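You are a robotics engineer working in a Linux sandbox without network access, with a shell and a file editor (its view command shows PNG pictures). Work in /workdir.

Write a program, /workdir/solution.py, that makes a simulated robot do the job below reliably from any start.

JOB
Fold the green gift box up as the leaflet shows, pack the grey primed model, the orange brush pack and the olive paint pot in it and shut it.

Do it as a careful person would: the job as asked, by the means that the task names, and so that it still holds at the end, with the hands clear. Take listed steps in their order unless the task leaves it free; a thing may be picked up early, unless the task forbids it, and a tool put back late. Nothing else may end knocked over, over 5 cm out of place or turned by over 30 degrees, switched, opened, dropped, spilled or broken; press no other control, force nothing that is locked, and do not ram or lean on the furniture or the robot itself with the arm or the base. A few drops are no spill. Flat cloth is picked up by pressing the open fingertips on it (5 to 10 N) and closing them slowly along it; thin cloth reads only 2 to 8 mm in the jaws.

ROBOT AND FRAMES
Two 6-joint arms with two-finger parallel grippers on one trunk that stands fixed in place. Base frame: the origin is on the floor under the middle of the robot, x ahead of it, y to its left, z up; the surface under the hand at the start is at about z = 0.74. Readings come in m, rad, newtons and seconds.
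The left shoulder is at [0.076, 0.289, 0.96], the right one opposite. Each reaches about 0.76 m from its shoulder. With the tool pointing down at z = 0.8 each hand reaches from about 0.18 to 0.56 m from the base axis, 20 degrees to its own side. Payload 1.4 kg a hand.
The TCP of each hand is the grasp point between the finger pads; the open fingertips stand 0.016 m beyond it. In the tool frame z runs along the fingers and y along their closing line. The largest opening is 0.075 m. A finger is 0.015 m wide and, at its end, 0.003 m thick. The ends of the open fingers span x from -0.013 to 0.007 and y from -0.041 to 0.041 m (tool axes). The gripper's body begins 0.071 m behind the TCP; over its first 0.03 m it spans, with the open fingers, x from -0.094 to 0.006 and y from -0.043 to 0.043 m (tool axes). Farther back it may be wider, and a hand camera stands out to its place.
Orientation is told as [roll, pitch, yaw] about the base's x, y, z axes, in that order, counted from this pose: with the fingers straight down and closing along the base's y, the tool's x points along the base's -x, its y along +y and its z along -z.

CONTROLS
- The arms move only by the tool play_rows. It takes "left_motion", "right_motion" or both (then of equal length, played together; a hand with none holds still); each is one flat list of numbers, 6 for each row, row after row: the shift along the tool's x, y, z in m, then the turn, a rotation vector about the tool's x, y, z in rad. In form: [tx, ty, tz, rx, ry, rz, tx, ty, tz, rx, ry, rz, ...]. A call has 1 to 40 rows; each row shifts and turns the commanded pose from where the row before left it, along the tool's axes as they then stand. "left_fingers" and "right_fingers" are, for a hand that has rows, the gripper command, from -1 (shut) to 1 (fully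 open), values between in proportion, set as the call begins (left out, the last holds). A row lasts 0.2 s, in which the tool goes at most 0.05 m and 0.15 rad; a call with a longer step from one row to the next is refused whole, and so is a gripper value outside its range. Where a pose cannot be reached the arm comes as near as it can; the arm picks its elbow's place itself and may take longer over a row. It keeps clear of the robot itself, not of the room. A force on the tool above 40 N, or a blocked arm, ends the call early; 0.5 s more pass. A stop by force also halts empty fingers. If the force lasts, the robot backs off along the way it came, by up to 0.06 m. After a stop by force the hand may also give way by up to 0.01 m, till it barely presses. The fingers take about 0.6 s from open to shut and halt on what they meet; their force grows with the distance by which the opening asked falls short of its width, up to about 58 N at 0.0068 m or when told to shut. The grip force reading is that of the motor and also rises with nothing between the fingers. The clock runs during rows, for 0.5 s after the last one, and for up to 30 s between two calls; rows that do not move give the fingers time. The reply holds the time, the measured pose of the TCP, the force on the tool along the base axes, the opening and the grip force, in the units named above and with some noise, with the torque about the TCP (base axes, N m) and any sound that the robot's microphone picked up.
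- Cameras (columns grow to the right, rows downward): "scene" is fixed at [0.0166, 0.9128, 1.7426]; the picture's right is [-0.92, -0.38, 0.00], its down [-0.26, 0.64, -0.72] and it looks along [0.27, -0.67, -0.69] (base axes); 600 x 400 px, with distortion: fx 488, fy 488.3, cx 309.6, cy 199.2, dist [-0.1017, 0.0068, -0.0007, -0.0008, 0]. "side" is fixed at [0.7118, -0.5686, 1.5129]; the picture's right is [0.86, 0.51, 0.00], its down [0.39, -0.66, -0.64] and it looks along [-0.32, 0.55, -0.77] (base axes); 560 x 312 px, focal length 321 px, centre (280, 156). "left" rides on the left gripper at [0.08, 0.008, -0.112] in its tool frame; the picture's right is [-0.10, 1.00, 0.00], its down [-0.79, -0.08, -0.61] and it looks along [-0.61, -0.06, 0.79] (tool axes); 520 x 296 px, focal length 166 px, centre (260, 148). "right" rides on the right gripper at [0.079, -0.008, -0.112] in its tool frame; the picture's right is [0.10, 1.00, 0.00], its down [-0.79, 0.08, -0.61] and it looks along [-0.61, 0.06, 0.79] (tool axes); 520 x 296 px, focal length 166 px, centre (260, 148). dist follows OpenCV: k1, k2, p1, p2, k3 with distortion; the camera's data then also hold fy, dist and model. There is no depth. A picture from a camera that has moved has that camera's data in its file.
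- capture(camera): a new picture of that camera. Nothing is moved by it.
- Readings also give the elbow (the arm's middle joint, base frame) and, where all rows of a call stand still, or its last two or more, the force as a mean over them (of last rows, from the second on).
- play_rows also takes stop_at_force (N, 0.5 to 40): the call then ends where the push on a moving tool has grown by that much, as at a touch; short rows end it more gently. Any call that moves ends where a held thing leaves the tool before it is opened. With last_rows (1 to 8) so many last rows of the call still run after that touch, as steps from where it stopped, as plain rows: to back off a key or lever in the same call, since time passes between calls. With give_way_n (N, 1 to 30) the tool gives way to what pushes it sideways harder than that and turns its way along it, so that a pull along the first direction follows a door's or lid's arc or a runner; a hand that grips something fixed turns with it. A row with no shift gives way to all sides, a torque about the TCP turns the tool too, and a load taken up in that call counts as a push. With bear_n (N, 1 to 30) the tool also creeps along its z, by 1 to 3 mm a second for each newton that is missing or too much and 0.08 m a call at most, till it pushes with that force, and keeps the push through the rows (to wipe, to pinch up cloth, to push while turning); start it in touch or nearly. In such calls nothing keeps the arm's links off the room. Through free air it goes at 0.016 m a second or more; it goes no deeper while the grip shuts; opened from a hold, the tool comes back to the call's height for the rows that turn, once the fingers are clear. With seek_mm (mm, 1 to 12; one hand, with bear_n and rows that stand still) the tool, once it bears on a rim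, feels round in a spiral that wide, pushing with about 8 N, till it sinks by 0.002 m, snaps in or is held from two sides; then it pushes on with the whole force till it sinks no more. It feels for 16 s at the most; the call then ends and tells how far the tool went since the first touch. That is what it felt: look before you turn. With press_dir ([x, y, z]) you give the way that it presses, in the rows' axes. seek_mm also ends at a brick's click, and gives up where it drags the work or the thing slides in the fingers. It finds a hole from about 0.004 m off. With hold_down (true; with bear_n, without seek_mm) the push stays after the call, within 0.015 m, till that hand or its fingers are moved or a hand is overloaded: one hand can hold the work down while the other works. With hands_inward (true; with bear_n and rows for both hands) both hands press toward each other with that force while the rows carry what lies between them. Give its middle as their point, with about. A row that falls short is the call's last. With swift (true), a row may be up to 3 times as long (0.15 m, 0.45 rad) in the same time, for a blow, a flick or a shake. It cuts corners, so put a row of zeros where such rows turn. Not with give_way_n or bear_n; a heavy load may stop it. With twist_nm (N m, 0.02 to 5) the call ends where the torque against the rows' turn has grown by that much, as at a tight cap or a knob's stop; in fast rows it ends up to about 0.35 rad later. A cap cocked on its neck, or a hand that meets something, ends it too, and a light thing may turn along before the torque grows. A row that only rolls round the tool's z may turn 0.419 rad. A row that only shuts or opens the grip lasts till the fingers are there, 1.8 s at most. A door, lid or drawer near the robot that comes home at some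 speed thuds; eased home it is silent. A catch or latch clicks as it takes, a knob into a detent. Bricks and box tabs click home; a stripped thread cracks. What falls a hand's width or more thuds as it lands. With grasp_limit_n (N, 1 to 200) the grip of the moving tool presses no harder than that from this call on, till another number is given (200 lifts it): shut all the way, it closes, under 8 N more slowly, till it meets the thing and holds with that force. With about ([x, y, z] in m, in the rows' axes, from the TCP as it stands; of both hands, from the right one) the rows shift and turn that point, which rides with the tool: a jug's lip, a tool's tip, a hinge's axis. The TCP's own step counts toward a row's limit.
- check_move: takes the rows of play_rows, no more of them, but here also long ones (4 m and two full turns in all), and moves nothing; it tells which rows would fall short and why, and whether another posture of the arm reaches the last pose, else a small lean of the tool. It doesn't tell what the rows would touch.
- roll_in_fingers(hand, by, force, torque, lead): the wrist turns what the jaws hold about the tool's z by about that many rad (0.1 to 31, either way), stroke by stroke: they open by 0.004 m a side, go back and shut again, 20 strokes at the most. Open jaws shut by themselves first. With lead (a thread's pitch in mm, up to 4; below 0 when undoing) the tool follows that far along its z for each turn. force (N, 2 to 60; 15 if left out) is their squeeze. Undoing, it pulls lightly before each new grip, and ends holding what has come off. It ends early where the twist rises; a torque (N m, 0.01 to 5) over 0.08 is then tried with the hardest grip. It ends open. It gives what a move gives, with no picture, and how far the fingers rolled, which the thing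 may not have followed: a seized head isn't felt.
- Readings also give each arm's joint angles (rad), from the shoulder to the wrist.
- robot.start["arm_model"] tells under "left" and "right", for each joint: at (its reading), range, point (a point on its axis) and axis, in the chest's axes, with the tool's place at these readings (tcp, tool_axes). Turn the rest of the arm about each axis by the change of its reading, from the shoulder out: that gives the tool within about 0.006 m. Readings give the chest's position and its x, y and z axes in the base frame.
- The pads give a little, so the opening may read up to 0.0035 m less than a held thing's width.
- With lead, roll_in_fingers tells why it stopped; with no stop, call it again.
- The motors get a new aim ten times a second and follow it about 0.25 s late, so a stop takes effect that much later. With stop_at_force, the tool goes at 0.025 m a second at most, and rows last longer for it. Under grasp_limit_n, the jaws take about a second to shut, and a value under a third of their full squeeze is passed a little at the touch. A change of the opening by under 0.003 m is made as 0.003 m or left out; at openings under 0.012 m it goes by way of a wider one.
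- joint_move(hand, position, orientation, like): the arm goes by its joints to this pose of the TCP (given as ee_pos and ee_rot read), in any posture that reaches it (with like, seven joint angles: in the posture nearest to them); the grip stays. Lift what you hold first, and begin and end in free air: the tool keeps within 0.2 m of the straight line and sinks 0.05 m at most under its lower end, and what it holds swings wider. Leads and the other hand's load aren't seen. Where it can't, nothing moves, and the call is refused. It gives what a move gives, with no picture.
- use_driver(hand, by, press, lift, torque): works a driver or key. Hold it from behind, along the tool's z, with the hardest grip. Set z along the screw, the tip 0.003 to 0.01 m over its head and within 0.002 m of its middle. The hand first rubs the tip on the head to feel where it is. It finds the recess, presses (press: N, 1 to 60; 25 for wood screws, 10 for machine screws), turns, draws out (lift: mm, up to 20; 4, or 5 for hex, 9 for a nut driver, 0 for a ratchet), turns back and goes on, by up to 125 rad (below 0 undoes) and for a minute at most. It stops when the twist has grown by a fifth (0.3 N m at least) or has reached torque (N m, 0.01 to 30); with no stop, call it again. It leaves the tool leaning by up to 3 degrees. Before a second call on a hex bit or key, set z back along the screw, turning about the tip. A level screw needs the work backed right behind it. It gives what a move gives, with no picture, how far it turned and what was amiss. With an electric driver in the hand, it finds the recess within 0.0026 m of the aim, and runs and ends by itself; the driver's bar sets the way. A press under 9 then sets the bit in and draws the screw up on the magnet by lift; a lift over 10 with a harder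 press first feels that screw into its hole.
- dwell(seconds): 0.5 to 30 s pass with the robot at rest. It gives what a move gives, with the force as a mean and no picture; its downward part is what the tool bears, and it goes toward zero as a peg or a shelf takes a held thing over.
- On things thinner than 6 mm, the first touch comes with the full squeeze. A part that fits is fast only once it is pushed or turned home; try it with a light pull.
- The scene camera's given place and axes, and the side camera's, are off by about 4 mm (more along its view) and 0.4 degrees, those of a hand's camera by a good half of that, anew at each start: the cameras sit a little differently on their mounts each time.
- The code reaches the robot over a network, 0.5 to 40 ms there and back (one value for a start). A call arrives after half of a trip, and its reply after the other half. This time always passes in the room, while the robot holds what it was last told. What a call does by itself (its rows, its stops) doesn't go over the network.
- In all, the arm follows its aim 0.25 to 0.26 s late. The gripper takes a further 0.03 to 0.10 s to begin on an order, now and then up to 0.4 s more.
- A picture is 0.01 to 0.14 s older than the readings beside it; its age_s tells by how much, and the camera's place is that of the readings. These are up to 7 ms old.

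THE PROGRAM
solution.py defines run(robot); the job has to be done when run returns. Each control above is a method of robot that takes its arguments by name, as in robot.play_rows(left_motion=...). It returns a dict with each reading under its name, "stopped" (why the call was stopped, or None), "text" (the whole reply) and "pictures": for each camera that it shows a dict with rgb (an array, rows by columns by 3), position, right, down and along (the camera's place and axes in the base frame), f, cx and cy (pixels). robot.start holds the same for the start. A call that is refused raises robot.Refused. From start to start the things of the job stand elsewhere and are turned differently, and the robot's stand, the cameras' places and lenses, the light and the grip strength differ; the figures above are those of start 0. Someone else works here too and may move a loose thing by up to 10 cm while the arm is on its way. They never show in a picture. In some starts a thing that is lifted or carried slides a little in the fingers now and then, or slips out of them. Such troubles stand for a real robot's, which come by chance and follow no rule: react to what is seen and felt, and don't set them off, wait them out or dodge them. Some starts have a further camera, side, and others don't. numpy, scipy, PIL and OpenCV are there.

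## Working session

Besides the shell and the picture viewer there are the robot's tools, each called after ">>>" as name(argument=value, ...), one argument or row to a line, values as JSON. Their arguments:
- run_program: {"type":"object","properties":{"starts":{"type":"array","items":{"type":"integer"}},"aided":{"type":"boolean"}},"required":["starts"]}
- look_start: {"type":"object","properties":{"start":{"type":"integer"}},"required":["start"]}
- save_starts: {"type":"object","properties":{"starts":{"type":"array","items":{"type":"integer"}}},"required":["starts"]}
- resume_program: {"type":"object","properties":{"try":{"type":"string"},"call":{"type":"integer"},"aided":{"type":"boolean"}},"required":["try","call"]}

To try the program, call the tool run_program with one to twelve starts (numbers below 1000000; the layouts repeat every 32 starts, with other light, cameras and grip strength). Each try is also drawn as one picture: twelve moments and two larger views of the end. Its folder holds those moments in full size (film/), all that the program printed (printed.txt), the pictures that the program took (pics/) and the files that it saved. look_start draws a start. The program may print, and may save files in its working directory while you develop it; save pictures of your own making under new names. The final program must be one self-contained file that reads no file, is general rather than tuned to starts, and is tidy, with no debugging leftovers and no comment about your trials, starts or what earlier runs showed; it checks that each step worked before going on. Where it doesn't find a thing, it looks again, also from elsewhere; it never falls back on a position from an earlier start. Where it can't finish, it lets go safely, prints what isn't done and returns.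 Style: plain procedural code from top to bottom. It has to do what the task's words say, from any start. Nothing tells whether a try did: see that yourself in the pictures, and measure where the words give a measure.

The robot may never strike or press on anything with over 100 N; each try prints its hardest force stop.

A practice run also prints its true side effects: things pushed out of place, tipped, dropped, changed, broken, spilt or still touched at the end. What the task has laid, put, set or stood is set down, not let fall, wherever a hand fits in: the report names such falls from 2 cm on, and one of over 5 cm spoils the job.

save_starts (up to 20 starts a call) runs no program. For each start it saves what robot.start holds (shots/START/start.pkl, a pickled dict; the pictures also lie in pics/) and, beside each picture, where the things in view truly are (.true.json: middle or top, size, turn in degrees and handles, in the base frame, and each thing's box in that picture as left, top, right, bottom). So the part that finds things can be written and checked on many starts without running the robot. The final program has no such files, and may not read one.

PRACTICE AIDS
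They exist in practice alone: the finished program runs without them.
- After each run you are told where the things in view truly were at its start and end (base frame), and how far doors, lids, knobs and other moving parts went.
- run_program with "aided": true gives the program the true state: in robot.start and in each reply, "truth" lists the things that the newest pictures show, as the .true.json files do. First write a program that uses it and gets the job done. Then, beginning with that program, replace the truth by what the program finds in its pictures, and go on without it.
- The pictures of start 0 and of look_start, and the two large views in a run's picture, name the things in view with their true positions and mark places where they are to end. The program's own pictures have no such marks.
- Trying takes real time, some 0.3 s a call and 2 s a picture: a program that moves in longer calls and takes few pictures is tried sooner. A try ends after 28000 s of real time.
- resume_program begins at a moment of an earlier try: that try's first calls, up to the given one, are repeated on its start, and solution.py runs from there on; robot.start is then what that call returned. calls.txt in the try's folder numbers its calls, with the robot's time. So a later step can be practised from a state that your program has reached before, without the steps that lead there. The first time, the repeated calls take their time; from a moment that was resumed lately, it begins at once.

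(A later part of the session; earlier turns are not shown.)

```bash
cd /workdir; cat src/i_items.py src/j_box.py
```

```text
# ---------------------------------------------------------------- handling the items

GENTLE = 10
ASIDE = -0.215


def item_ways(S, name):
    """Ways to take an item across its width, with the jaws opened generously or just enough. Steps: near, at, lifted, over the box's rim."""
    (long, wide, _), pose, sets = ITEMS[name].size, S.items[name], []
    lines, tilts = (range(0, 180, 15), [0]) if long == wide else ([0], (0, -9, 9, -16, 16))
    line, flip, lean, tilt = grid(np.radians(lines), (1, -1), np.radians(range(-45, 46, 9)), tilts)
    axes, height = turn(2, pose[2] + np.pi / 2 + line), 0.006 + 0.007 * np.abs(np.sin(lean)) + wide / 2 * np.abs(sin(tilt))
    origin = lying(pose)[1] + axes[..., 1] * 0.008 * np.tan(lean)[:, None] + UP * height[:, None]
    for spare in (0.022, 0.012):
        ways = make_ways(S, SIDE, [(origin, axes)] * 4, [step(0, 25, back=40), step(0, 0), step(0, 25), step(0, 64)], flip, lean,
                         0.5 * np.abs(lean) + np.abs(tilt) / 40 + 0.3 * (spare < 0.02), wide + spare, tilt)
        ways.box = pose
        sets.append(keep_off_card(S, ways, [0, 1], opening=ways.opening))
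    return sets


def transfer(S, name, goals):
    """The score, the way and the goal that best take an item from where it lies to one of the goals, each given with its cost."""
    things = item_spheres(S, name) + [b - [0, 0, 0, 0.002] for b in packed_spheres(S)]
    things, best, top = [b - [0, 0, 0, 0.004] for b in things], (0, None, None), -9
    for ways in item_ways(S, name):
        grips = options(S, [ways], ways.box, things)[:60]
        chosen = [way.index for way in grips]
        for goal, cost in goals if grips else ():
            there = SimpleNamespace(hands={way.hand for way in grips}, box=goal, poses=moved([a[chosen] for a in ways.poses], ways.box, goal), states=ways.states,
                                    opening=ITEMS[name].size[1] + 0.008, room=np.ones(len(grips)), cost=np.zeros(len(grips)))
            for end in options(S, [keep_off_card(S, there, [1], opening=there.opening, margin=-0.002)], goal, things):
                way, score = grips[end.index], min(end.score, grips[end.index].score)
                if end.hand == way.hand and score - way.cost - cost > top:
                    best, top = (score, way, goal), score - way.cost - cost
    return best


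def places_aside(S, name, start):
    """Free places on the table to the right of where the box is folded, each with its cost."""
    poses = np.stack(grid(np.arange(S.edge + 0.04, 0.6, 0.02), np.arange(-0.46, 0, 0.02), np.radians(range(-180, 180, 30))), 1)
    own = shape_of(name, (0, 0, 0))
    b = np.dstack([carried(own[:, :3] - TABLE * UP, poses), np.tile(own[:, 3], (len(poses), 1))])
    card = spheres(card_points(S.box, S.folds), 0)
    room = np.min([gap(b, np.concatenate([card, *item_spheres(S, name)])), wall_gap(S, b), (b[..., 0] - b[..., 3]).min(1) - S.edge + 0.01], 0)
    cost = 8 * np.maximum(0.04 - room, 0) + 5 * np.maximum((b[..., 1] + b[..., 3]).max(1) - ASIDE + 0.01, 0) + 0.3 * length(poses[:, :2] - start[:2])
    cost += 0.05 * np.abs(wrap(poses[:, 2] - start[2])) + 2 * np.maximum(length(poses[:, :2] - shoulder('right')[:2]) - 0.44, 0)
    order = np.argsort(np.where(room > 0.012, cost, 9))
    return [(poses[k], cost[k]) for k in np.r_[order[:8], order[8:400:25]] if room[k] > 0.012]


def places_in_box(S, name):
    """The model goes along the back wall, the brush pack along the front wall, and the pot beside the pack."""
    if name == 'model':
        spots = [(-s * BARREL / 2, y, 90 - 90 * s, 0.033 - y) for y in (0.031, 0.026) for s in (1, -1)]
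    elif name == 'brush pack':
        spots = [(-0.021 * s, -0.028, yaw, 0) for s in (1, -1) for yaw in (0, 180)]
    else:
        spots = [(-0.055 * np.sign(S.packed['brush pack'][0]), -0.026, yaw, 0) for yaw in range(0, 360, 20)]
    return [(from_box(S, (x, y, np.radians(yaw))), 30 * cost) for x, y, yaw, cost in spots]


def sight_item(S, hand, name, span):
    """Finds an item from close by, near where it was thought to be; gives how far off it was (m, with its turn)."""
    old, (pose, quality) = S.items[name], find_item(S, [take_view(S, hand)], name, S.items[name], (span, span))
    if quality < np.interp(length(pose[:2] - old[:2]), (0.008, 0.03), (0.32, 0.5)):
        del S.items[name]
        raise Miss(f'the {name} is not where it was')
    if name != 'model':
        pose[2] = old[2] + (name == 'brush pack') * wrap(2 * (pose[2] - old[2])) / 2
    S.items[name] = pose
    return length(pose[:2] - old[:2]) + 0.05 * abs(wrap(pose[2] - old[2]))


def draw_near(S, name):
    """Draws an item that is too far off to be taken toward the robot, under a light press of the fingers on its top."""
    pose, (long, wide, high), sets = S.items[name], ITEMS[name].size, []
    for hand in SIDE:
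        shift, swing, flip, tilt = grid(np.array([0, -0.5, 0.5]) * (long - wide), np.radians([0, -15, 15]), (1, -1), (30, 40, 50, 58, 66))
        axes = turn(2, np.arctan2(*(pose[:2] - shoulder(hand)[:2])[::-1]) + swing)
        spots = carried(np.c_[shift, 0 * shift, 0 * shift + high], pose)
        steps = [step(4, 45), step(4, 14), step(4, -6, push=(0, -2.5)), step(-75, -6, push=(-2, -2.5)), step(-75, 45)]
        sets.append(make_ways(S, [hand], [(spots, axes)] * 5, steps, flip, 0 * swing, tilt / 150 + 6 * np.abs(shift) + np.abs(swing) / 3, 0.0, tilt))
    for way in options(S, sets, S.box, item_spheres(S, name))[:1]:
        S.tried.append((way.hand, way.index))
        make_room(S, way)
        toward = way.poses[0][4] - way.poses[0][0]
        view_from(S, way.hand, lying(pose)[1] + 2 * toward + 0.2 * UP, pose, np.degrees(np.arctan2(-toward[1], -toward[0])))
        if sight_item(S, way.hand, name, 0.11) < 0.012:
            arrive(S, way)
            follow(S, way, [1], 0.012, fix=1)
            follow(S, way, [2], 0.006, still=2)
            follow(S, way, [3, 4], 0.008)
            S.items[name] = pose + 0.85 * toward
            view_from(S, way.hand, lying(pose)[1] + 2.5 * toward + 0.2 * UP, S.items[name], np.degrees(np.arctan2(-toward[1], -toward[0])))
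            sight_item(S, way.hand, name, 0.08)
        return
    raise GiveUp(f'the {name} is out of reach')


def hover(S, name, way, load, boxed):
    """Carries a held item to just over the place way.at."""
    route(S, way.hand, joints_of(S, way, [2 + boxed])[1][0], load=load)
    follow(S, way, [2 + boxed], fix=2)
    if width(S, way.hand) < 0.012:
        raise Miss(f'the {name} slipped out')
    if boxed:
        glance(S, way.hand)


def set_down(S, name, way, boxed):
    """Lowers a held item till it stands, and lets go."""
    hand, rest = way.hand, joints_of(S, way, [2 + boxed, 2, 1])[1]
    play(S, {hand: S.command[hand] + rest[1:] - rest[0]}, (0.012, 0.006), still=1)
    play(S, {hand: [S.command[hand]]}, still=3, jaws=width(S, hand) + 0.01)
    S.items[name] = way.at
    play(S, {hand: S.command[hand] + rest[1::-1] - rest[2]}, 0.012)
    follow(S, way, [3], 0.015)


def stand_up(S, way, load):
    """The model is held as it lies on its side. It is put down leaning far toward its dark tracks, so that it settles on them."""
    hand, (M, origin), view = way.hand, lying(way.at), take_view(S, way.hand)
    point, R, tip, force = [a[1] for a in moved(way.poses, way.box, way.at)]
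    x, y = grid(np.arange(0.03, 0.066, 0.002) * np.sign(R[:, 0] @ M[:, 0]), np.arange(0.0115, 0.017, 0.001))
    strips = [sample(view.rgb.max(-1), pixels(view, carried(np.c_[x, side * y, 0 * x + 0.05], way.at))) for side in (1, -1)]
    tracks = 1 if np.percentile(strips[0], 10) < np.percentile(strips[1], 10) else -1
    tipped, foot = M @ turn(0, -0.8 * tracks) @ M.T, origin + 0.015 * tracks * M[:, 1]
    point, R = foot + tipped @ (point - foot), tipped @ R
    poses = [point - 0.06 * R[:, 2], point + 0.003 * UP, point + 0.035 * UP], [R] * 3, [tip] * 3, [force] * 3
    ways = SimpleNamespace(hands=[hand], box=way.at + 0.04 * tracks * M[:, 1], poses=[np.array([a]) for a in poses], opening=0.045, room=1, cost=[0])
    things = [*item_spheres(S), spheres(standing(card_points(S.box, S.folds)), 0)]
    found = [(end.score - cost, end) for goal, cost in places_aside(S, 'model', way.at) for end in options(S, [ways], goal, things)]
    if not found:
        raise Miss('there is no place to stand the model up')
    end = max(found, key=lambda pair: pair[0])[1]
    end.at = end.box
    follow(S, way, [2], 0.012)
    hover(S, 'model', end, load, False)
    follow(S, end, [1], 0.006, still=1)
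    play(S, {hand: [S.command[hand]]}, still=3, jaws=width(S, hand) + 0.012)
    follow(S, end, [0], 0.008)
    S.items['model'] = end.at


def carry_item(S, name, way, goal, boxed):
    """Takes an item and sets it down at goal, or back in its place if the way there is barred."""
    hand, way.at = way.hand, S.items[name]
    make_room(S, way)
    arrive(S, way)
    if sight_item(S, hand, name, 0.11) > 0.02:
        return
    way.at = S.items[name]
    follow(S, way, [0], 0.012, fix=1)
    if sight_item(S, hand, name, 0.02) > 0.01:
        return
    way.at = origin = S.items.pop(name)
    follow(S, way, [1], 0.012, fix=1)
    play(S, {hand: [S.command[hand]]}, still=6, jaws=0, grasp_limit_n=GENTLE)
    if not 0.014 < width(S, hand) < ITEMS[name].size[1] + 0.008:
        raise Miss(f'the {name} is not between the fingers')
    (p, R), body = forward(hand, joints_of(S, way, [1])[0][0] + S.offset[hand]), shape_of(name, origin)
    load = np.c_[(body[:, :3] - p) @ R, body[:, 3]]
    if name == 'model' and width(S, hand) < 0.04:
        return stand_up(S, way, load)
    follow(S, way, [2], 0.012)
    way.at = goal
    try:
        hover(S, name, way, load, boxed)
    except Miss:
        wait(S, 1.5)
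        if width(S, hand) < 0.012:
            raise
        settle(S)
        way.at, boxed = origin, False
        hover(S, name, way, load, boxed)
    set_down(S, name, way, boxed)
    sight_item(S, hand, name, 0.02)


def in_the_way(S, name):
    if name not in S.items:
        seek_item(S, name)
    b = shape_of(name, S.items[name])
    return (b[:, 1] + b[:, 3]).max() > ASIDE + 0.02


def set_aside(S, names):
    """Sets the first of these items that can be taken down out of the way."""
    plans = [(*transfer(S, name, places_aside(S, name, S.items[name])), name) for name in names]
    score, way, goal, name = max(plans, key=lambda plan: min(plan[0], 0.4))
    if score > 0.2:
        carry_item(S, name, way, goal, False)
    else:
        draw_near(S, max(names, key=lambda name: S.items[name][0]))


def is_packed(S, name):
    if name not in S.items and name not in S.packed:
        seek_item(S, name)
    if name in S.items:
        local = np.r_[(S.items[name] - S.box)[:2] @ turn(2, S.box[2])[:2, :2], S.items[name][2] - S.box[2]]
        body = shape_of(name, local)
        if (np.abs(body[:, :2]) + 0.85 * body[:, 3:] < [0.083, 0.064]).all():
            S.packed[name] = local
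            del S.items[name]
    return name in S.packed


def pack(S, name):
    """Puts an item into the box; where no hand reaches both, the box is first drawn back to its usual place or the item set elsewhere."""
    score, way, goal = transfer(S, name, places_in_box(S, name))
    there = SimpleNamespace(**{**vars(S), 'box': usual_place(S, 2)})
    if score > 0.1:
        carry_item(S, name, way, goal, True)
    elif length((there.box - S.box)[:2]) > 0.015 and transfer(there, name, places_in_box(there, name))[0] > 0.2:
        move_box(S, there.box)
    else:
        set_aside(S, [name])
# ---------------------------------------------------------------- moving the box

ENOUGH = 0.45


def usual_place(S, stage):
    """Where both hands reach best for the sides (stage 0), the walls (1) and the lid (2)."""
    x, y, yaw = ((0.41, 0.085, 33), (0.4, 0.04, -5), (0.42, 0.04, 17))[stage]
    return np.array([max(x, S.edge + 0.105), y, np.radians(yaw)])


def best_place(S, tasks, usual):
    """The pose of the box, not far from the usual one, at which the hardest of these jobs is easiest."""
    things, known, best = item_spheres(S), {}, (0, 0, 0)

    def merit(k):
        if k not in known:
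            score = min(choose(S, task, usual + np.multiply(k, [0.015, 0.02, 0.12]), things)[0] for task in tasks)
            known[k] = min(score, 0.7) - 0.025 * length(k), score
        return known[k]

    moves = sorted(zip(*grid(range(-4, 4), range(-3, 3), range(-3, 3))), key=length)
    for k in moves:
        if 0.7 - 0.025 * length(k) < merit(best)[0] or (len(known) > 90 and merit(best)[1] > 0.25):
            break
        best = max(best, k, key=merit)
    return merit(best)[1], usual + np.multiply(best, [0.015, 0.02, 0.12])


def box_path(S, goal):
    """Poses that lead the box to goal, turning it about the middle of the card."""
    middle = (over_box(S) - lying(S.box)[1]) @ turn(2, S.box[2])
    ends = [np.r_[carried([middle], pose)[0, :2], yaw] for pose, yaw in ((S.box, S.box[2]), (goal, S.box[2] + wrap(goal[2] - S.box[2])))]
    return np.array([np.r_[carried([-middle], pose)[0, :2], pose[2]] for pose in np.linspace(*ends, 5)])


def path_room(S, path):
    points, things = card_points(S.box, S.folds, 'outline'), np.concatenate([NOTHING, *item_spheres(S)])
    rooms = [min(card_room(S, points, pose), gap(spheres(moved_points(S, card_points(S.box, S.folds), pose), 0), things) / 0.012) for pose in path]
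    return min(rooms[1:]) - min(rooms[0] - 0.3, 0)


def slide_holds(S, path, count):
    """One hold, or two well apart, with which the hands can slide the card along path; None if there are none."""
    spots = np.array([(x, y, 0) for x in (0, -60, 60) for y in (-155, -100, -40, 40, 100, 165, 240)]) / 1000
    card = card_points(S.box, S.folds)
    spots = spots[gap(spheres(carried(spots, S.box), 0)[:, None], spheres(card[card[:, 2] < TABLE + 0.012], 0)) < 0.016]
    k, line, flip, lean = grid(np.arange(len(spots)), np.arange(4) * np.pi / 4, (1, -1), np.radians([0, -18, 18, -34, 34, -47, 47]))
    points = carried(spots, path)[:, k]
    steps = [step(0, 60), step(0, 11), step(0, 3, push=(0, -4))] + [step(0, 3, push=(0, -11))] * 7 + [step(0, 3), step(0, 60)]
    ways = make_ways(S, SIDE, [(points[j], turn(2, line)) for j in (0, 0, 0, 0, 0, 1, 2, 3, 4, 4, 4, 4)], steps, flip, lean, 0.3 * np.abs(lean), 0.0, low_corner=True)
    heading = np.gradient(points, axis=0).transpose(1, 0, 2)
    ways.poses[3][:, 4:9] += 4.6 * heading / np.maximum(length(heading), 0.002)[..., None]
    holds, best = options(S, [keep_off_card(S, ways, [0, 3], margin=0.003)], S.box, item_spheres(S) + packed_spheres(S)), {}
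    if count == 1:
        return [way for way in holds if way.score > 0.25 and length(way.poses[0][3] - over_box(S)) < 0.1][:1]
    for way in holds:
        best.setdefault((way.hand, k[way.index]), []).append(way)
    pairs = []
    for a, b in ((a, b) for (h, i), A in best.items() for (g, j), B in best.items() if h < g and length(spots[i] - spots[j]) > 0.11 for a in A[:2] for b in B[:2]):
        score = min(a.score, b.score, *[(gap(a.shape[:, j].reshape(-1, 4), b.shape[:, j]) - 0.015) / 0.03 for j in (3, 6, 9)])
        pairs.append((score > 0.25, score - a.cost - b.cost + 2 * min(length(a.poses[0][3] - b.poses[0][3]), 0.25), len(pairs), (a, b)))
    return max(pairs)[3] if pairs and max(pairs)[0] else None


def strokes(S, goal):
    """Paths toward goal, the longest and straightest first."""
    shift, turned = moved_points(S, over_box(S), goal) - over_box(S), wrap(goal[2] - S.box[2])
    for share in min(1.2, 0.8 / max(abs(turned), 0.01)) * np.array([1, 0.8, 0.6, 0.4, 0.25]):
        for aside in ((0, 0), (-0.03, 0), (0, -0.04), (-0.06, 0), (0.03, 0), (-0.03, -0.06), (0, 0.04))[:1 if share > 0.9 else None]:
            pivot = np.r_[(over_box(S) + share * shift)[:2] + aside, S.box[2] + share * turned]
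            path = box_path(S, np.r_[carried([(lying(S.box)[1] - over_box(S)) @ turn(2, S.box[2])], pivot)[0, :2], pivot[2]])
            if path_room(S, path) > 0.2:
                yield path


def slide(S, goal):
    """Slides the card toward goal as far as the hands reach in one stroke: under both, or else, without turning it, under one."""
    for count, end in ((2, goal), (1, np.r_[goal[:2], S.box[2]])):
        for path in strokes(S, end):
            holds = slide_holds(S, path, count)
            if holds:
                for way in holds:
                    make_room(S, way)
                    pin(S, way)
                together(S, [(way, range(4, 12)) for way in holds], [0.015] + [0.006] * 4 + [0.015, 0.025, 0.03])
                S.box = path[3] + 0.3 * (path[4] - path[3])
                return
    raise GiveUp('the card cannot be slid to where the hands reach it')


def drag(S, goal):
    """Draws the box to goal by a wall that stands; False if none can be held all the way."""
    path, sets = box_path(S, goal), []
    for name in ['front wall'] if front_stands(S) else [name for name in SIDES if S.folds[name] > 60]:
        grip = [step(-3.3, 25, back=back) if name == 'front wall' else polar(S.folds[name], 28, back=back) for back in [55] + [0] * 5 + [55]]
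        ways = crease_ways(S, name, grip, (0, -25, 25), range(-30, 31, 15), 0.04)
        keep_off_card(S, ways, [1], (name, *FRONT), 0.04)
        ways.poses = moved(ways.poses, S.box, path[[0, 0, 1, 2, 3, 4, 4]])
        sets.append(ways)
    for way in options(S, sets, S.box, item_spheres(S))[:1] if path_room(S, path) > 0 else ():
        if way.score > 0.25:
            S.tried.append((way.hand, way.index))
            make_room(S, way)
            hold_wall(S, way)
            follow(S, way, range(2, 6), 0.012, fix=1)
            release(S, way, 0.035)
            follow(S, way, [6])
            S.box = path[-1]
            return True
    return False


def move_box(S, goal):
    for _ in range(10):
        if length((goal - S.box)[:2]) < 0.008 and abs(wrap(goal[2] - S.box[2])) < 0.06:
            return
        if not drag(S, goal):
            slide(S, goal)
        look(S)


def bring_blank(S):
    look(S)
    move_box(S, best_place(S, [sweep_job(S), near_side_job(S)], usual_place(S, 0))[1])
    take_bearings(S, BLANK_VIEWS, True)


def prepare(S, stage, make, *details):
    """The ways to do a job, after the box is moved to a better place for it if need be."""
    for _ in range(3):
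        task = make(S, *details)
        score, ways = choose(S, task, S.box, item_spheres(S))
        if score >= ENOUGH:
            break
        better, goal = best_place(S, [task], usual_place(S, stage))
        if better < score + 0.12 and score > 0.1 or better <= 0 or S.folds['lid'] > 70:
            break
        move_box(S, goal)
        ways = []
    if not ways:
        score, ways = choose(S, make(S, *details), S.box, item_spheres(S))
    if not ways:
        raise GiveUp('the hands do not reach the box as they must')
    for way in ways:
        S.tried.append((way.hand, way.index))
        make_room(S, way)
    return ways
```

```bash
cd /workdir; cat src/a_arm.py src/d_plan.py src/e_move.py
```

```text
"""Folds the green gift box as its leaflet shows, packs the model, the brush pack and the paint pot, and shuts it."""
from types import SimpleNamespace

import cv2
import numpy as np
from scipy import ndimage
from scipy.optimize import least_squares
from scipy.spatial.transform import Rotation

TABLE = 0.74
UP = np.array([0.0, 0.0, 1.0])
DOWNWARD = np.diag([-1.0, 1, -1])
SIDE = {'left': 1.0, 'right': -1.0}
OTHER = {'left': 'right', 'right': 'left'}
NOTHING = np.zeros((0, 4))


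class Miss(Exception):
    """An attempt went wrong; the step may be tried again."""


class GiveUp(Exception):
    """The job cannot be finished."""


# ---------------------------------------------------------------- geometry

def turn(axis, angle):
    angle = np.asarray(angle, float)
    M = np.zeros(angle.shape + (3, 3))
    i, j = (axis + 1) % 3, (axis + 2) % 3
    M[..., axis, axis] = 1
    M[..., i, i] = M[..., j, j] = np.cos(angle)
    M[..., j, i] = np.sin(angle)
    M[..., i, j] = -np.sin(angle)
    return M


def apply(M, v):
    return (M @ np.asarray(v, float)[..., None])[..., 0]


def inverse(M):
    return np.swapaxes(M, -1, -2)


def length(v):
    return np.linalg.norm(v, axis=-1)


def wrap(angle):
    return (angle + np.pi) % (2 * np.pi) - np.pi


def cos(degrees):
    return np.cos(np.radians(degrees))


def sin(degrees):
    return np.sin(np.radians(degrees))


def grid(*lists):
    return [g.ravel() for g in np.meshgrid(*lists, indexing='ij')]


def lying(pose):
    """The axes and the origin of something that lies on the table at (x, y, yaw)."""
    pose = np.asarray(pose, float)
    return turn(2, pose[..., 2]), pose * [1, 1, 0] + TABLE * UP


def carried(points, pose):
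    M, origin = lying(pose)
    return np.asarray(points) @ inverse(M) + origin[..., None, :]


def spheres(points, radius):
    return np.c_[points, np.full(len(points), radius)]


def gap(a, b):
    """Least distance from each set of spheres in a to all spheres in b."""
    a, b = np.float32(a), np.float32(b).reshape(-1, 4)
    square = (a[..., :3] ** 2).sum(-1)[..., None] + (b[:, :3] ** 2).sum(-1) - 2 * a[..., :3] @ b[:, :3].T
    return ((np.sqrt(np.maximum(square, 0)) - b[:, 3]).min(-1, initial=1) - a[..., 3]).min(-1)


# ---------------------------------------------------------------- the arms

LOW = np.array([-2.5, -1.536, -1.536, -1.536, -1.536, -2.059])
HIGH = np.array([2.5, 2.059, 1.483, 1.536, 1.536, 2.059])
STIFFNESS = np.array([80.0, 80, 80, 10, 10, 10])
FRICTION = np.array([0.6, 0.8, 0.8, 0.08, 0.08, 0.08])
FLEX = np.array([0, 0.0008, 0.0012, 0.010, 0.008, 0])
LINK_WEIGHTS = np.array([1.47, 0.98, 0.47, 0.4, 0.5]) * 9.81
WRIST_TO_TCP = np.array([0.1663, 0, -0.044])
WRIST_TO_TOOL = np.array([[0, 0, 1.0], [0, 1, 0], [-1, 0, 0]])
TIP = np.array([-0.0015, 0, 0.016])
# Spheres in the tool frame (mm): x, y, z, radius, and 0 for one sphere, 1 for one on each jaw, 2 for a fixed pair.
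HAND_BALLS = np.array([(2, 0, 12, 8, 1), (4, 6, -14, 9, 1), (6, 20, -58, 9, 1), (-35, 12, -25, 12, 1), (-78, 22, -56, 11, 1),
                       (-19, 40, -88, 10, 2), (-80, 31, -85, 14, 2), (-44, 0, -115, 28, 0), (-43, 0, -156, 33, 0),
                       (8, 0, -133, 10, 0), (42, 0, -124, 10, 0), (90, 0, -123, 15, 0)])
FINGER_BALLS, ARM_BALLS = 8, 7


def shoulder(hand):
    return np.array([0.06, 0.3 * SIDE[hand], 0.96])


def chain(hand, q):
    """TCP position and axes, and each joint's place and axis, for any array of joint angles."""
    R1 = turn(2, q[..., 0])
    R2 = R1 @ turn(1, q[..., 1])
    R3 = R2 @ turn(1, q[..., 2])
    R4 = R3 @ turn(1, q[..., 3])
    R5 = R4 @ turn(2, q[..., 4])
    R6 = R5 @ turn(0, q[..., 5])
    p2 = shoulder(hand) + R1 @ [0.02, 0, 0]
    p3 = p2 + R2 @ [0, 0, 0.264]
    p4 = p3 + R3 @ [0.245, 0, 0.06]
    p5 = p4 + R4 @ [0.074, 0, 0]
    places = np.stack([shoulder(hand) + 0 * p2, p2, p3, p4, p5, p5], -2)
    axes = np.stack([R1[..., 2], R1[..., 1], R1[..., 1], R1[..., 1], R4[..., 2], R6[..., 0]], -2)
    return p5 + R6 @ WRIST_TO_TCP, R6 @ WRIST_TO_TOOL, places, axes, (R3, R4, R5)


def forward(hand, q):
    return chain(hand, q)[:2]


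def backward(hand, p, R):
    """Joint angles for a pose of the TCP."""
    R6 = R @ WRIST_TO_TOOL.T
    w = p - R6 @ WRIST_TO_TCP - shoulder(hand)
    q1 = np.arctan2(w[..., 1], w[..., 0])
    M = turn(2, -q1) @ R6
    q5 = np.arcsin(np.clip(M[..., 1, 0], -1, 1))
    pitch = np.arctan2(-M[..., 2, 0], M[..., 0, 0])
    N = inverse(turn(1, pitch) @ turn(2, q5)) @ M
    x = np.hypot(w[..., 0], w[..., 1]) - 0.02 - 0.074 * np.cos(pitch)
    z = w[..., 2] + 0.074 * np.sin(pitch)
    upper, fore = 0.264, np.hypot(0.245, 0.06)
    bend = np.arccos(np.clip((x * x + z * z - upper ** 2 - fore ** 2) / (2 * upper * fore), -1, 1))
    q2 = np.arctan2(x, z) - np.arctan2(fore * np.sin(bend), upper + fore * np.cos(bend))
    q3 = bend - np.arctan2(0.245, 0.06)
    return np.stack([q1, q2, q3, pitch - q2 - q3, q5, np.arctan2(N[..., 2, 1], N[..., 1, 1])], -1)


def joint_room(q):
    """Distance (rad) to the nearest joint limit or to the stretched elbow."""
    return np.minimum(np.minimum(q - LOW, HIGH - q).min(-1), 0.5 * (q[..., 2] + 1.1))


def sag(R, places, axes):
    """Angles by which the joints give under the arm's own weight, unseen by the motors."""
    centres = np.concatenate([(places[..., 1:4, :] + places[..., 2:5, :]) / 2,
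                              places[..., 4:5, :] + R[..., None, :, 2] * np.array([[0.02], [0.085]])], -2)
    borne = np.triu(np.ones((6, 5)), -1) * LINK_WEIGHTS
    lever = borne @ centres - borne.sum(1)[:, None] * places
    return FLEX * (lever[..., 0] * axes[..., 1] - lever[..., 1] * axes[..., 0])


def aim(S, hand, point, R, tip, force):
    """Joint readings that put the tool's point tip at point, and the command that makes it push with force there."""
    q = backward(hand, point - apply(R, tip), R)
    _, R, places, axes, _ = chain(hand, q)
    torque = apply(np.cross(axes, point[..., None, :] - places), force)
    rest = q - S.offset[hand] - sag(R, places, axes) + FLEX * torque
    return rest, rest + torque / STIFFNESS


def read_pose(S, hand):
    roll, pitch, yaw = S.reply[hand + '_ee_rot']
    return np.array(S.reply[hand + '_ee_pos']), turn(2, yaw) @ turn(1, pitch) @ turn(0, roll) @ DOWNWARD


def read_joints(S, hand):
    return backward(hand, *read_pose(S, hand))


def bent_joints(S, hand, q):
    """The joint readings q with what weight and load add to them, but without the joints' own offsets."""
    return q + sag(*chain(hand, q)[1:4]) - FLEX * STIFFNESS * (S.command[hand] - q)


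def felt(S, hand, tip=TIP):
    """Where the tool's point tip is, and the force it pushes with, from how far the joints lag."""
    p, R, places, axes, _ = chain(hand, bent_joints(S, hand, read_joints(S, hand)) + S.offset[hand])
    levers = np.cross(axes, p + R @ tip - places) / FRICTION[:, None]
    return p + R @ tip, np.linalg.lstsq(levers, STIFFNESS * (S.command[hand] - read_joints(S, hand)) / FRICTION, rcond=None)[0]


def width(S, hand):
    return S.reply[hand + '_gripper_width']


def balls(hand, q, opening):
    """The hand and the forearm as spheres: rows of x, y, z, radius."""
    p, R, P, _, (R3, R4, R5) = chain(hand, q)
    groups = [(p, R, [(x, s * (y + 500 * opening * (kind == 1)), z, r) for x, y, z, r, kind in HAND_BALLS for s in (1, -1)[:1 + (kind > 0)]]),
              (P[..., 4, :], R5, [(0, 0, -5, 30), (0, 0, 68, 36)]), (P[..., 3, :], R4, [(15, 0, 5, 50)]),
              (P[..., 2, :], R3, [(220, 0, 60, 44), (160, 0, 57, 38), (100, 0, 50, 40), (40, 0, 50, 60)])]
    centres = np.concatenate([origin[..., None, :] + np.array(rows)[:, :3] / 1000 @ inverse(M) for origin, M, rows in groups], -2)
    radii = np.array([row[3] / 1000 for _, _, rows in groups for row in rows])
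    return np.concatenate([centres, np.broadcast_to(radii[:, None], centres.shape[:-1] + (1,))], -1)


def plate_gap(points):
    """Distance to the plate that carries the two shoulders."""
    d = np.maximum([-0.3, -0.433, 0.797] - points, points - [0.163, 0.433, 0.87])
    return length(np.maximum(d, 0)) + np.minimum(d.max(-1), 0)


def body_gap(hand, a):
    return np.minimum((plate_gap(a[..., :3]) - a[..., 3]).min(-1), gap(a[..., :-3, :], [0.07, 0.3 * SIDE[hand], 0.93, 0.07]))


def finger_gap(q, opening):
    """How far points, given in the tool frame, are outside the fingers."""
    x, y, z = q[..., 0], np.abs(q[..., 1]) - opening / 2, q[..., 2]
    return np.max([z - 0.016, x + 0.07 * z - 0.0071, (z - x - 0.025) / 1.414, (y + 0.36 * z - 0.0088) / 1.063, -y - (opening == 0), -z - 0.071], 0)


def palm_gap(q):
    """How far points, given in the tool frame, are outside the gripper's body and its camera."""
    body = (np.abs(q - np.float32([-0.044, 0, -0.086])) - np.float32([0.05, 0.043, 0.015])).max(-1)
    return np.min([body] + [length(q - np.float32([x, y, z]) / 1000) - r / 1000 for x, y, z, r, kind in HAND_BALLS if not kind], 0)


# ---------------------------------------------------------------- planning

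GOOD = 0.8
LEANS = range(-36, 37, 12)


def step(out, up, tilt=0, push=(0, 0), finger=0, back=0, along=0, folds=None, across=1):
    """A pose of the hand in axes (out, along, up), with its jaws across the line 'along'.

    out, up: the working point (mm); tilt: of the fingers toward out (degrees); push: out and up (N), and along;
    finger: the working point's place between the fingertips (mm outward); back: a retreat along the fingers (mm);
    folds: the creases that differ from the present ones at this step; across: 0 turns the jaws along the line."""
    return SimpleNamespace(point=np.array([out, 0, up]) / 1000, tilt=tilt, push=np.array([push[0], along, push[1]], float),
                           finger=finger / 1000, back=back / 1000, folds=folds or {}, across=across)


def polar(angle, radius, tilt=None, **more):
    """A step on a panel that stands at this angle to its parent, by default with the fingers in the panel's plane."""
    return step(radius * cos(angle), radius * sin(angle), angle - 90 if tilt is None else tilt, **more)


def make_ways(S, hands, places, steps, flip, lean, cost, opening, tilt=0.0, low_corner=False):
    """One way through the steps for each flip of the camera's side and lean about the jaws' line.

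    places has an origin and axes for each step. With low_corner, the working point is the fingertip's lowest corner."""
    points, turns, tips, forces = [], [], [], []
    corner = np.clip(np.sin(lean) * flip / 0.1, -1, 1) * 0.0075 * low_corner
    for (origin, axes), s in zip(places, steps):
        turns.append(axes @ turn(1, -np.radians(s.tilt + tilt)) @ turn(0, lean) @ turn(2, -flip * s.across * np.pi / 2) @ DOWNWARD)
        points.append(origin + apply(axes, s.point) - s.back * turns[-1][..., 2])
        tips.append(TIP + np.c_[-corner, flip * s.finger, 0 * corner])
        forces.append(apply(axes, s.push) + 0 * points[-1])
    states = [{**S.folds, **s.folds} for s in steps]
    return SimpleNamespace(hands=hands, box=S.box, poses=[np.stack(a, 1) for a in (points, turns, tips, forces)], opening=opening,
                           cost=cost + 0 * lean, room=np.ones(len(lean)), states=states,
                           card=np.concatenate([card_points(S.box, folds, 'outline') for folds in states]))


def keep_off_card(S, ways, part, touched=(), opening=0.0, margin=0.0005, states=None):
    """Marks down the ways in which, at these steps, the fingers meet a panel other than the touched ones or the palm meets any."""
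    for k in part:
        point, R, tip = [a[:, k] for a in ways.poses[:3]]
        tcp, R = np.float32(point - apply(R, tip)), np.float32(R)
        for folds in states or [ways.states[k]]:
            fine, coarse = card_points(S.box, folds, 'fine', touched), standing(card_points(S.box, folds))
            fine = np.float32(standing(fine[gap(spheres(fine, 0)[:, None], spheres(np.unique(point.round(2), axis=0), 0)) < 0.1]))
            fingers = finger_gap((fine - tcp[:, None]) @ R, opening).min(-1, initial=1)
            palm = palm_gap((np.float32(coarse) - tcp[:, None]) @ R).min(-1, initial=1)
            ways.room = np.minimum(ways.room, (np.minimum(fingers, palm - 0.004) - margin) / 0.003)
    return ways


def crease_ways(S, name, steps, shifts=(0,), leans=LEANS, opening=0.04, hands=SIDE, own=False, flips=(1, -1), best_lean=0):
    """Ways through steps at a panel's crease, shifted along it (mm); the first shift and best_lean are preferred."""
    shift, flip, lean = grid(np.array(shifts) / 1000, flips, np.radians(leans))
    places = [crease_frame(S.box, {**S.folds, **s.folds}, name, own) for s in steps]
    places = [(origin + shift[:, None] * axes[:, 1], axes) for origin, axes in places]
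    cost = 0.4 * np.abs(np.abs(lean) - np.radians(best_lean)) + 2 * np.abs(shift - shift[0])
    return make_ways(S, hands, places, steps, flip, lean, cost, opening, low_corner=PANELS[name].parent == 'floor' and not own)


def hold_ways(S, spots, push, lines=(0, 45, 90, 135), states=None, hands=SIDE, leans=(0, -18, 18, -36, 36)):
    """Ways to pin the card to the table with shut fingers at one of the spots (mm), pushing as given in the box's axes."""
    k, line, flip, lean = grid(np.arange(len(spots)), np.radians(lines), (1, -1), np.radians(leans))
    place = carried(np.c_[spots, np.zeros(len(spots))] / 1000, S.box)[k], turn(2, S.box[2] + line)
    steps = [step(0, 60), step(0, 11), step(0, 3, push=(0, -4)), step(0, 3)]
    ways = make_ways(S, hands, [place] * 4, steps, flip, lean, 0.3 * np.abs(lean), 0.0, low_corner=True)
    ways.poses[3][:, 3] = turn(2, S.box[2]) @ push
    ways.spot = np.array(spots)[k]
    return keep_off_card(S, keep_off_card(S, ways, [0], margin=0.002), [3], margin=0.004, states=states)


def moved(poses, old, new):
    """Poses that ride along as the box goes from old to new; new may have one pose for each step."""
    (A, a), (B, b) = lying(old), lying(new)
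    M = B @ A.T
    return [apply(M, poses[0] - a) + b, M @ poses[1], poses[2], apply(M, poses[3])]


def rate(S, hand, poses, opening, room=1.0, things=()):
    """How well the arm can do each row of poses (GOOD is with ease, 0 not at all), and its spheres as it truly stands and as commanded."""
    points, R, tips, forces = poses
    true = backward(hand, points - apply(R, tips), R)
    backing = np.where((forces[..., 2] < -2.5) & (points[..., 2] < TABLE + 0.07), points[..., 0] - S.edge, 1).min(-1)
    score = np.minimum(np.minimum(room, backing / 0.025), joint_room(true).min(-1) / 0.15 + 0.5)
    k = np.flatnonzero(score > 0)
    joints = np.stack(aim(S, hand, *[a[k] for a in poses]), 1)
    lag = length(np.diff(forward(hand, joints)[0], axis=1)).max((1, 2))
    score[k] = np.min([score[k], joint_room(joints).min((1, 2)) / 0.15, (0.108 - lag) / 0.02], 0)
    joints[:, 0] = true[k]
    shapes, k = balls(hand, joints[score[k] > 0], opening), k[score[k] > 0]
    bulk = shapes[:, 0, :, FINGER_BALLS:]
    over = (bulk[..., 2] - bulk[..., 3]).min((1, 2)) - TABLE
    clear = np.minimum(wall_gap(S, shapes[:, 0]), gap(shapes[:, 0], np.concatenate([NOTHING, *things]))).min(1)
    score[k] = np.min([score[k], (body_gap(hand, shapes).min((1, 2)) - 0.005) / 0.02, (over - 0.008) / 0.012, clear / 0.01], 0)
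    return np.minimum(score, GOOD), dict(zip(k, shapes))


def options(S, sets, box, things=()):
    """The ways of these sets that a hand can do with the box at this pose, the best first; those tried in vain come later."""
    found = []
    for ways in sets:
        poses = moved(ways.poses, ways.box, box)
        for hand in ways.hands:
            score, shapes = rate(S, hand, poses, ways.opening, ways.room, things)
            found += [SimpleNamespace(hand=hand, index=k, box=box, poses=[a[k] for a in poses], opening=ways.opening, shape=shapes[k],
                                      score=score[k], cost=ways.cost[k] / 2 + 0.12 * S.tried.count((hand, k)), at=None, extra=np.zeros(6))
                      for k in np.flatnonzero(score > 0)]
    return sorted(found, key=lambda way: way.cost - way.score)


def moved_points(S, points, box):
    M, origin = lying(S.box)
    return carried(np.atleast_2d(points - origin) @ M, box).reshape(np.shape(points))


def card_room(S, points, box):
    """How well points of the card keep off the robot and the furniture, and the card stays on the table, with the box at this pose."""
    points, middle = moved_points(S, points, box), moved_points(S, card_points(S.box, S.folds), box).mean(0)
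    return min((plate_gap(points).min() - 0.004) / 0.015, wall_gap(S, spheres(points, 0)) / 0.012, (min(middle[0], box[0]) - S.edge - 0.035) / 0.03)


def job(work, aid=(), meet=(slice(None), [3]), in_line=(0, 1.0), then=()):
    """Sets of ways for the working hand and for the aiding hand, and the jobs that must follow with the box in the same place.

    meet: the steps of each at which the hands must keep apart; in_line: an axis of the box, and how far apart along it the hands may push."""
    return SimpleNamespace(work=work, aid=aid, meet=meet, in_line=in_line, then=then)


def choose(S, task, box, things=()):
    """The score and the best way, or pair of ways, for a job with the box at this pose."""
    limit = min([card_room(S, task.work[0].card, box)] + [choose(S, later, box, things)[0] for later in task.then])
    workers = options(S, task.work, box, things) if limit > 0 else []
    if not workers or not task.aid:
        return (min(limit, workers[0].score), workers[:1]) if workers else (0, [])
    helpers, best, top = options(S, task.aid, box, things), (0, []), -0.5
    axis = turn(2, box[2])[:, task.in_line[0]]
    for way in workers[:40]:
        near = [h for h in helpers if h.hand != way.hand and min(way.score, h.score) - way.cost - h.cost > top
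                and abs((h.poses[0][-1] - way.poses[0][2]) @ axis) <= task.in_line[1]][:100]
        if near:
            apart = gap(np.array([h.shape[:, task.meet[1]].reshape(-1, 4) for h in near]), way.shape[:, task.meet[0]])
            for helper, space in zip(near, (apart - 0.008) / 0.022):
                score = min(way.score, helper.score, space)
                if score > 0 and score - way.cost - helper.cost > top:
                    top, best = score - way.cost - helper.cost, (min(score, limit), [way, helper])
    return best


# ---------------------------------------------------------------- moving

def rows_through(starts, goals, speed):
    """Rows that lead the commands of one or both arms through lists of joint angles; speed is in m a row."""
    rows, now = {hand: [] for hand in goals}, dict(starts)
    for k, pace in enumerate(np.broadcast_to(speed, max(len(g) for g in goals.values()))):
        ends, count = {hand: g[min(k, len(g) - 1)] for hand, g in goals.items()}, 1
        for hand, end in ends.items():
            p, R = forward(hand, np.linspace(now[hand], end, 9))
            count = max(count, 8 * length(np.diff(p, axis=0)).max() / pace, 8 * Rotation.from_matrix(inverse(R[:-1]) @ R[1:]).magnitude().max() / 0.14)
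        for hand, end in ends.items():
            p, R = forward(hand, np.linspace(now[hand], end, int(np.ceil(count)) + 1))
            rows[hand] += np.c_[apply(inverse(R[:-1]), np.diff(p, axis=0)), Rotation.from_matrix(inverse(R[:-1]) @ R[1:]).as_rotvec()].tolist()
            now[hand] = end
    return rows


def play(S, goals, speed=0.02, still=0, jaws=None, **options):
    """Moves one or both arms through lists of joint angles, with the jaws set to this opening as they begin."""
    rows = {hand: r + [[0.0] * 6] * still for hand, r in rows_through(S.command, goals, speed).items()}
    for hand in goals:
        S.command[hand] = goals[hand][-1]
        if jaws is not None:
            options[hand + '_fingers'] = float(np.clip(jaws / 0.0375 - 1, -1, 1))
    for k in range(0, len(rows[hand]), 40):
        S.reply = S.robot.play_rows(**{h + '_motion': sum(r[k:k + 40], []) for h, r in rows.items()}, **options)
        S.sounds += str(S.reply.get('heard', ''))
        trouble = S.reply['stopped'] or next((f'{key}: {value}' for key, value in S.reply.items() if 'out of reach' in key), None)
        if trouble:
            S.adrift.update(SIDE)
            raise Miss(trouble)


def settle(S):
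    """After a stop, makes each arm's command known again, by a move of its joints to where it stands."""
    for hand in sorted(S.adrift):
        p, R = read_pose(S, hand)
        yaw, pitch, roll = Rotation.from_matrix(R @ DOWNWARD).as_euler('ZYX')
        S.command[hand] = read_joints(S, hand)
        try:
            S.reply = S.robot.joint_move(hand=hand, position=p.tolist(), orientation=[roll, pitch, yaw], like=S.reply[hand + '_joint angles'])
            S.adrift.remove(hand)
        except S.robot.Refused:
            continue


def wait(S, seconds):
    S.reply = S.robot.dwell(seconds=seconds)


def arm_now(S, hand):
    return balls(hand, np.array([S.command[hand], read_joints(S, hand) + S.offset[hand]]), width(S, hand)).reshape(-1, 4)


def obstacles(S, hand):
    return np.concatenate([spheres(standing(card_points(S.box, S.folds)), 0.004), arm_now(S, OTHER[hand]) + [0, 0, 0, 0.012], *item_spheres(S)])


def air(S, hand, q, opening, things):
    """How much free air there is round a hand at these joint angles."""
    b = balls(hand, q + S.offset[hand], opening)
    return np.min([gap(b, things), wall_gap(S, b), body_gap(hand, b) + 0.005, (b[..., 2] - b[..., 3]).min(-1) - TABLE - 0.01], 0)


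def route(S, hand, goal, jaws=None, load=NOTHING, **options):
    """Moves a hand through free air to these joint angles, round the card, the things and the other arm.

    The jaws open at once, but close only at the end of the way; load is a held thing in the tool frame."""
    things, start, opening, random = obstacles(S, hand), S.command[hand], max(width(S, hand), jaws or 0), np.random.default_rng(0)

    def cost(vias):
        knots = np.r_[[start], vias, [goal]]
        path = np.concatenate([np.linspace(a, b, int(np.abs(b - a).max() / 0.06) + 2) for a, b in zip(knots, knots[1:])])
        room, (tcp, R) = air(S, hand, path, opening, things), forward(hand, path + S.offset[hand])
        if len(load):
            b = np.dstack([tcp[:, None] + load[:, :3] @ inverse(R), np.tile(load[:, 3], (len(path), 1))])
            room = np.minimum(room, np.minimum(gap(b, things), wall_gap(S, b))) + 0.015
        need = np.min([0.03 + 0 * room, room[0] + 0.2 * length(tcp - tcp[0]), room[-1] + 0.2 * length(tcp - tcp[-1])], 0)
        lack = np.maximum(need - room, 0)
        return (lack ** 2).sum() * 4000 + length(np.diff(knots, axis=0)).sum() + 100 * np.maximum(0.04 - joint_room(vias), 0).sum(), lack.max()

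    def shifted(q, back, rise):
        p, R = forward(hand, q)
        other = backward(hand, p - back * R[:, 2] + max(TABLE + rise - p[2], 0) * UP, R)
        return other if joint_room(other) > 0.04 else q

    ends = [(0, 0), (0.04, 0), (0, 0.09), (0, 0.14), (0.08, 0.2)]
    best = min([np.array([shifted(start, *a), shifted(goal, *b)]) for a in ends for b in ends], key=lambda vias: cost(vias)[0])
    least = cost(best)
    for k in range(300):
        if least[1] < 0.004:
            break
        trial = best + random.normal(0, (0.12 if len(load) else 0.35) * 0.994 ** k, (2, 6)) * (random.random((2, 6)) < 0.4)
        outcome = cost(trial)
        if outcome[0] < least[0]:
            best, least = trial, outcome
    if jaws is not None and jaws < width(S, hand) - 0.003:
        play(S, {hand: best}, 0.045)
        best, options['still'] = [], 3
    play(S, {hand: [*best, goal]}, 0.02 if len(load) else 0.045, jaws=jaws, **options)


def home(hand):
    return backward(hand, np.array([0.27, 0.42 * SIDE[hand], 1.0]), turn(1, -0.25) @ DOWNWARD)


def camera_joints(S, hand, eye, target, heading):
    """Joint angles that put a hand's camera at eye, with target in the clear part of its picture; heading is where the picture's foot points."""
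    ahead = (target - eye) / length(target - eye)[..., None]
    across = np.cross(ahead, -turn(2, heading)[..., 0])
    across /= length(across)[..., None]
    R = np.stack([np.cross(across, ahead), across, ahead], -1) @ turn(1, 0.42)
    return backward(hand, eye - R @ S.mount[hand][0], R) - S.offset[hand]


def view_from(S, hand, eye, target, heading):
    """A list with a view of the table at target from as near to this place and heading (degrees) as is free; empty if nothing near is."""
    changes = np.stack(grid(np.arange(-0.2, 0.11, 0.04), np.arange(-0.36, 0.37, 0.04), (-0.04, 0, 0.04), (0, -20, 20, -40, 40)), 1)
    changes = changes[np.argsort(length(changes * [1, 1, 1.2, 0.003]))]
    q = camera_joints(S, hand, eye + changes[:, :3], np.r_[target[:2], TABLE], np.radians(heading + changes[:, 3]))
    q = q[joint_room(q) > 0.1][:200]
    free = q[air(S, hand, q, 0.0, obstacles(S, hand)) > 0.035]
    if len(free):
        route(S, hand, free[0], 0.0, still=2, grasp_limit_n=200)
    return [take_view(S, hand) for _ in free[:1]]


def joints_of(S, way, steps):
    """The joint readings and commands for these steps of a way, where the box, or the item that the way is for, now stands."""
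    return aim(S, way.hand, *[a[list(steps)] for a in moved(way.poses, way.box, S.box if way.at is None else way.at)])


def within_lag(hand, place, command):
    """The command, drawn so near to the joints' place that the arm does not count as blocked."""
    lag = length(forward(hand, command)[0] - forward(hand, place)[0])
    return place + (command - place) / max(lag / 0.096, 1)


def follow(S, way, steps, speed=0.02, fix=0, **options):
    """Plays steps of a way; fix is how often the joints' friction is then made up for."""
    rest, command = joints_of(S, way, steps)
    play(S, {way.hand: command}, speed, **options)
    for _ in range(fix):
        now = read_joints(S, way.hand)
        play(S, {way.hand: [within_lag(way.hand, now, S.command[way.hand] + 0.7 * (rest[-1] - now))]}, speed)


def together(S, parts, speed=0.015, **options):
    """Plays steps of two ways at once; parts has each way with its steps."""
    play(S, {way.hand: joints_of(S, way, steps)[1] for way, steps in parts}, speed, **options)


def steer(S, parts, speed=0.008):
    """Like together, but after each move the hands make up for how far they have fallen short, and keep that up from then on."""
    short = {way.hand: 0 for way, _ in parts}
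    for k in np.repeat(range(len(parts[0][1])), 2):
        aims = [(way, *np.ravel(joints_of(S, way, [steps[k]])).reshape(2, 6)) for way, steps in parts]
        play(S, {way.hand: [within_lag(way.hand, rest - short[way.hand], command + way.extra)] for way, rest, command in aims}, speed, still=1)
        for way, rest, _ in aims:
            short[way.hand] = rest - read_joints(S, way.hand)
            way.extra += 0.6 * short[way.hand]
            way.extra /= max(1, length(forward(way.hand, rest + way.extra)[0] - forward(way.hand, rest)[0]) / 0.035)


def make_room(S, way):
    """Sends the other hand away if it is near where this way leads."""
    other = OTHER[way.hand]
    if gap(way.shape.reshape(-1, 4), arm_now(S, other)) < 0.05:
        route(S, other, home(other))


def arrive(S, way, jaws=None):
    route(S, way.hand, joints_of(S, way, [0])[1][0], way.opening if jaws is None else jaws, still=1, grasp_limit_n=200)


def withdraw(S, hand):
    p, R = forward(hand, S.command[hand])
    back = backward(hand, p - 0.05 * R[:, 2] + 0.01 * UP, R)
    if p[2] < TABLE + 0.2 and joint_room(back) > 0.03:
        play(S, {hand: [back]}, 0.015)
    route(S, hand, home(hand))


def let_go(S):
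    """After a mishap: takes the load off both hands, opens them a little and draws them back."""
    for attempt in range(5):
        try:
            settle(S)
            for hand in SIDE:
                if attempt == 0:
                    play(S, {hand: [read_joints(S, hand)]}, 0.02, 3, min(width(S, hand) + 0.016, 0.075), grasp_limit_n=200)
            for hand in list(SIDE)[::(-1) ** attempt]:
                withdraw(S, hand)
            if not S.adrift:
                return
        except Miss:
            continue
```

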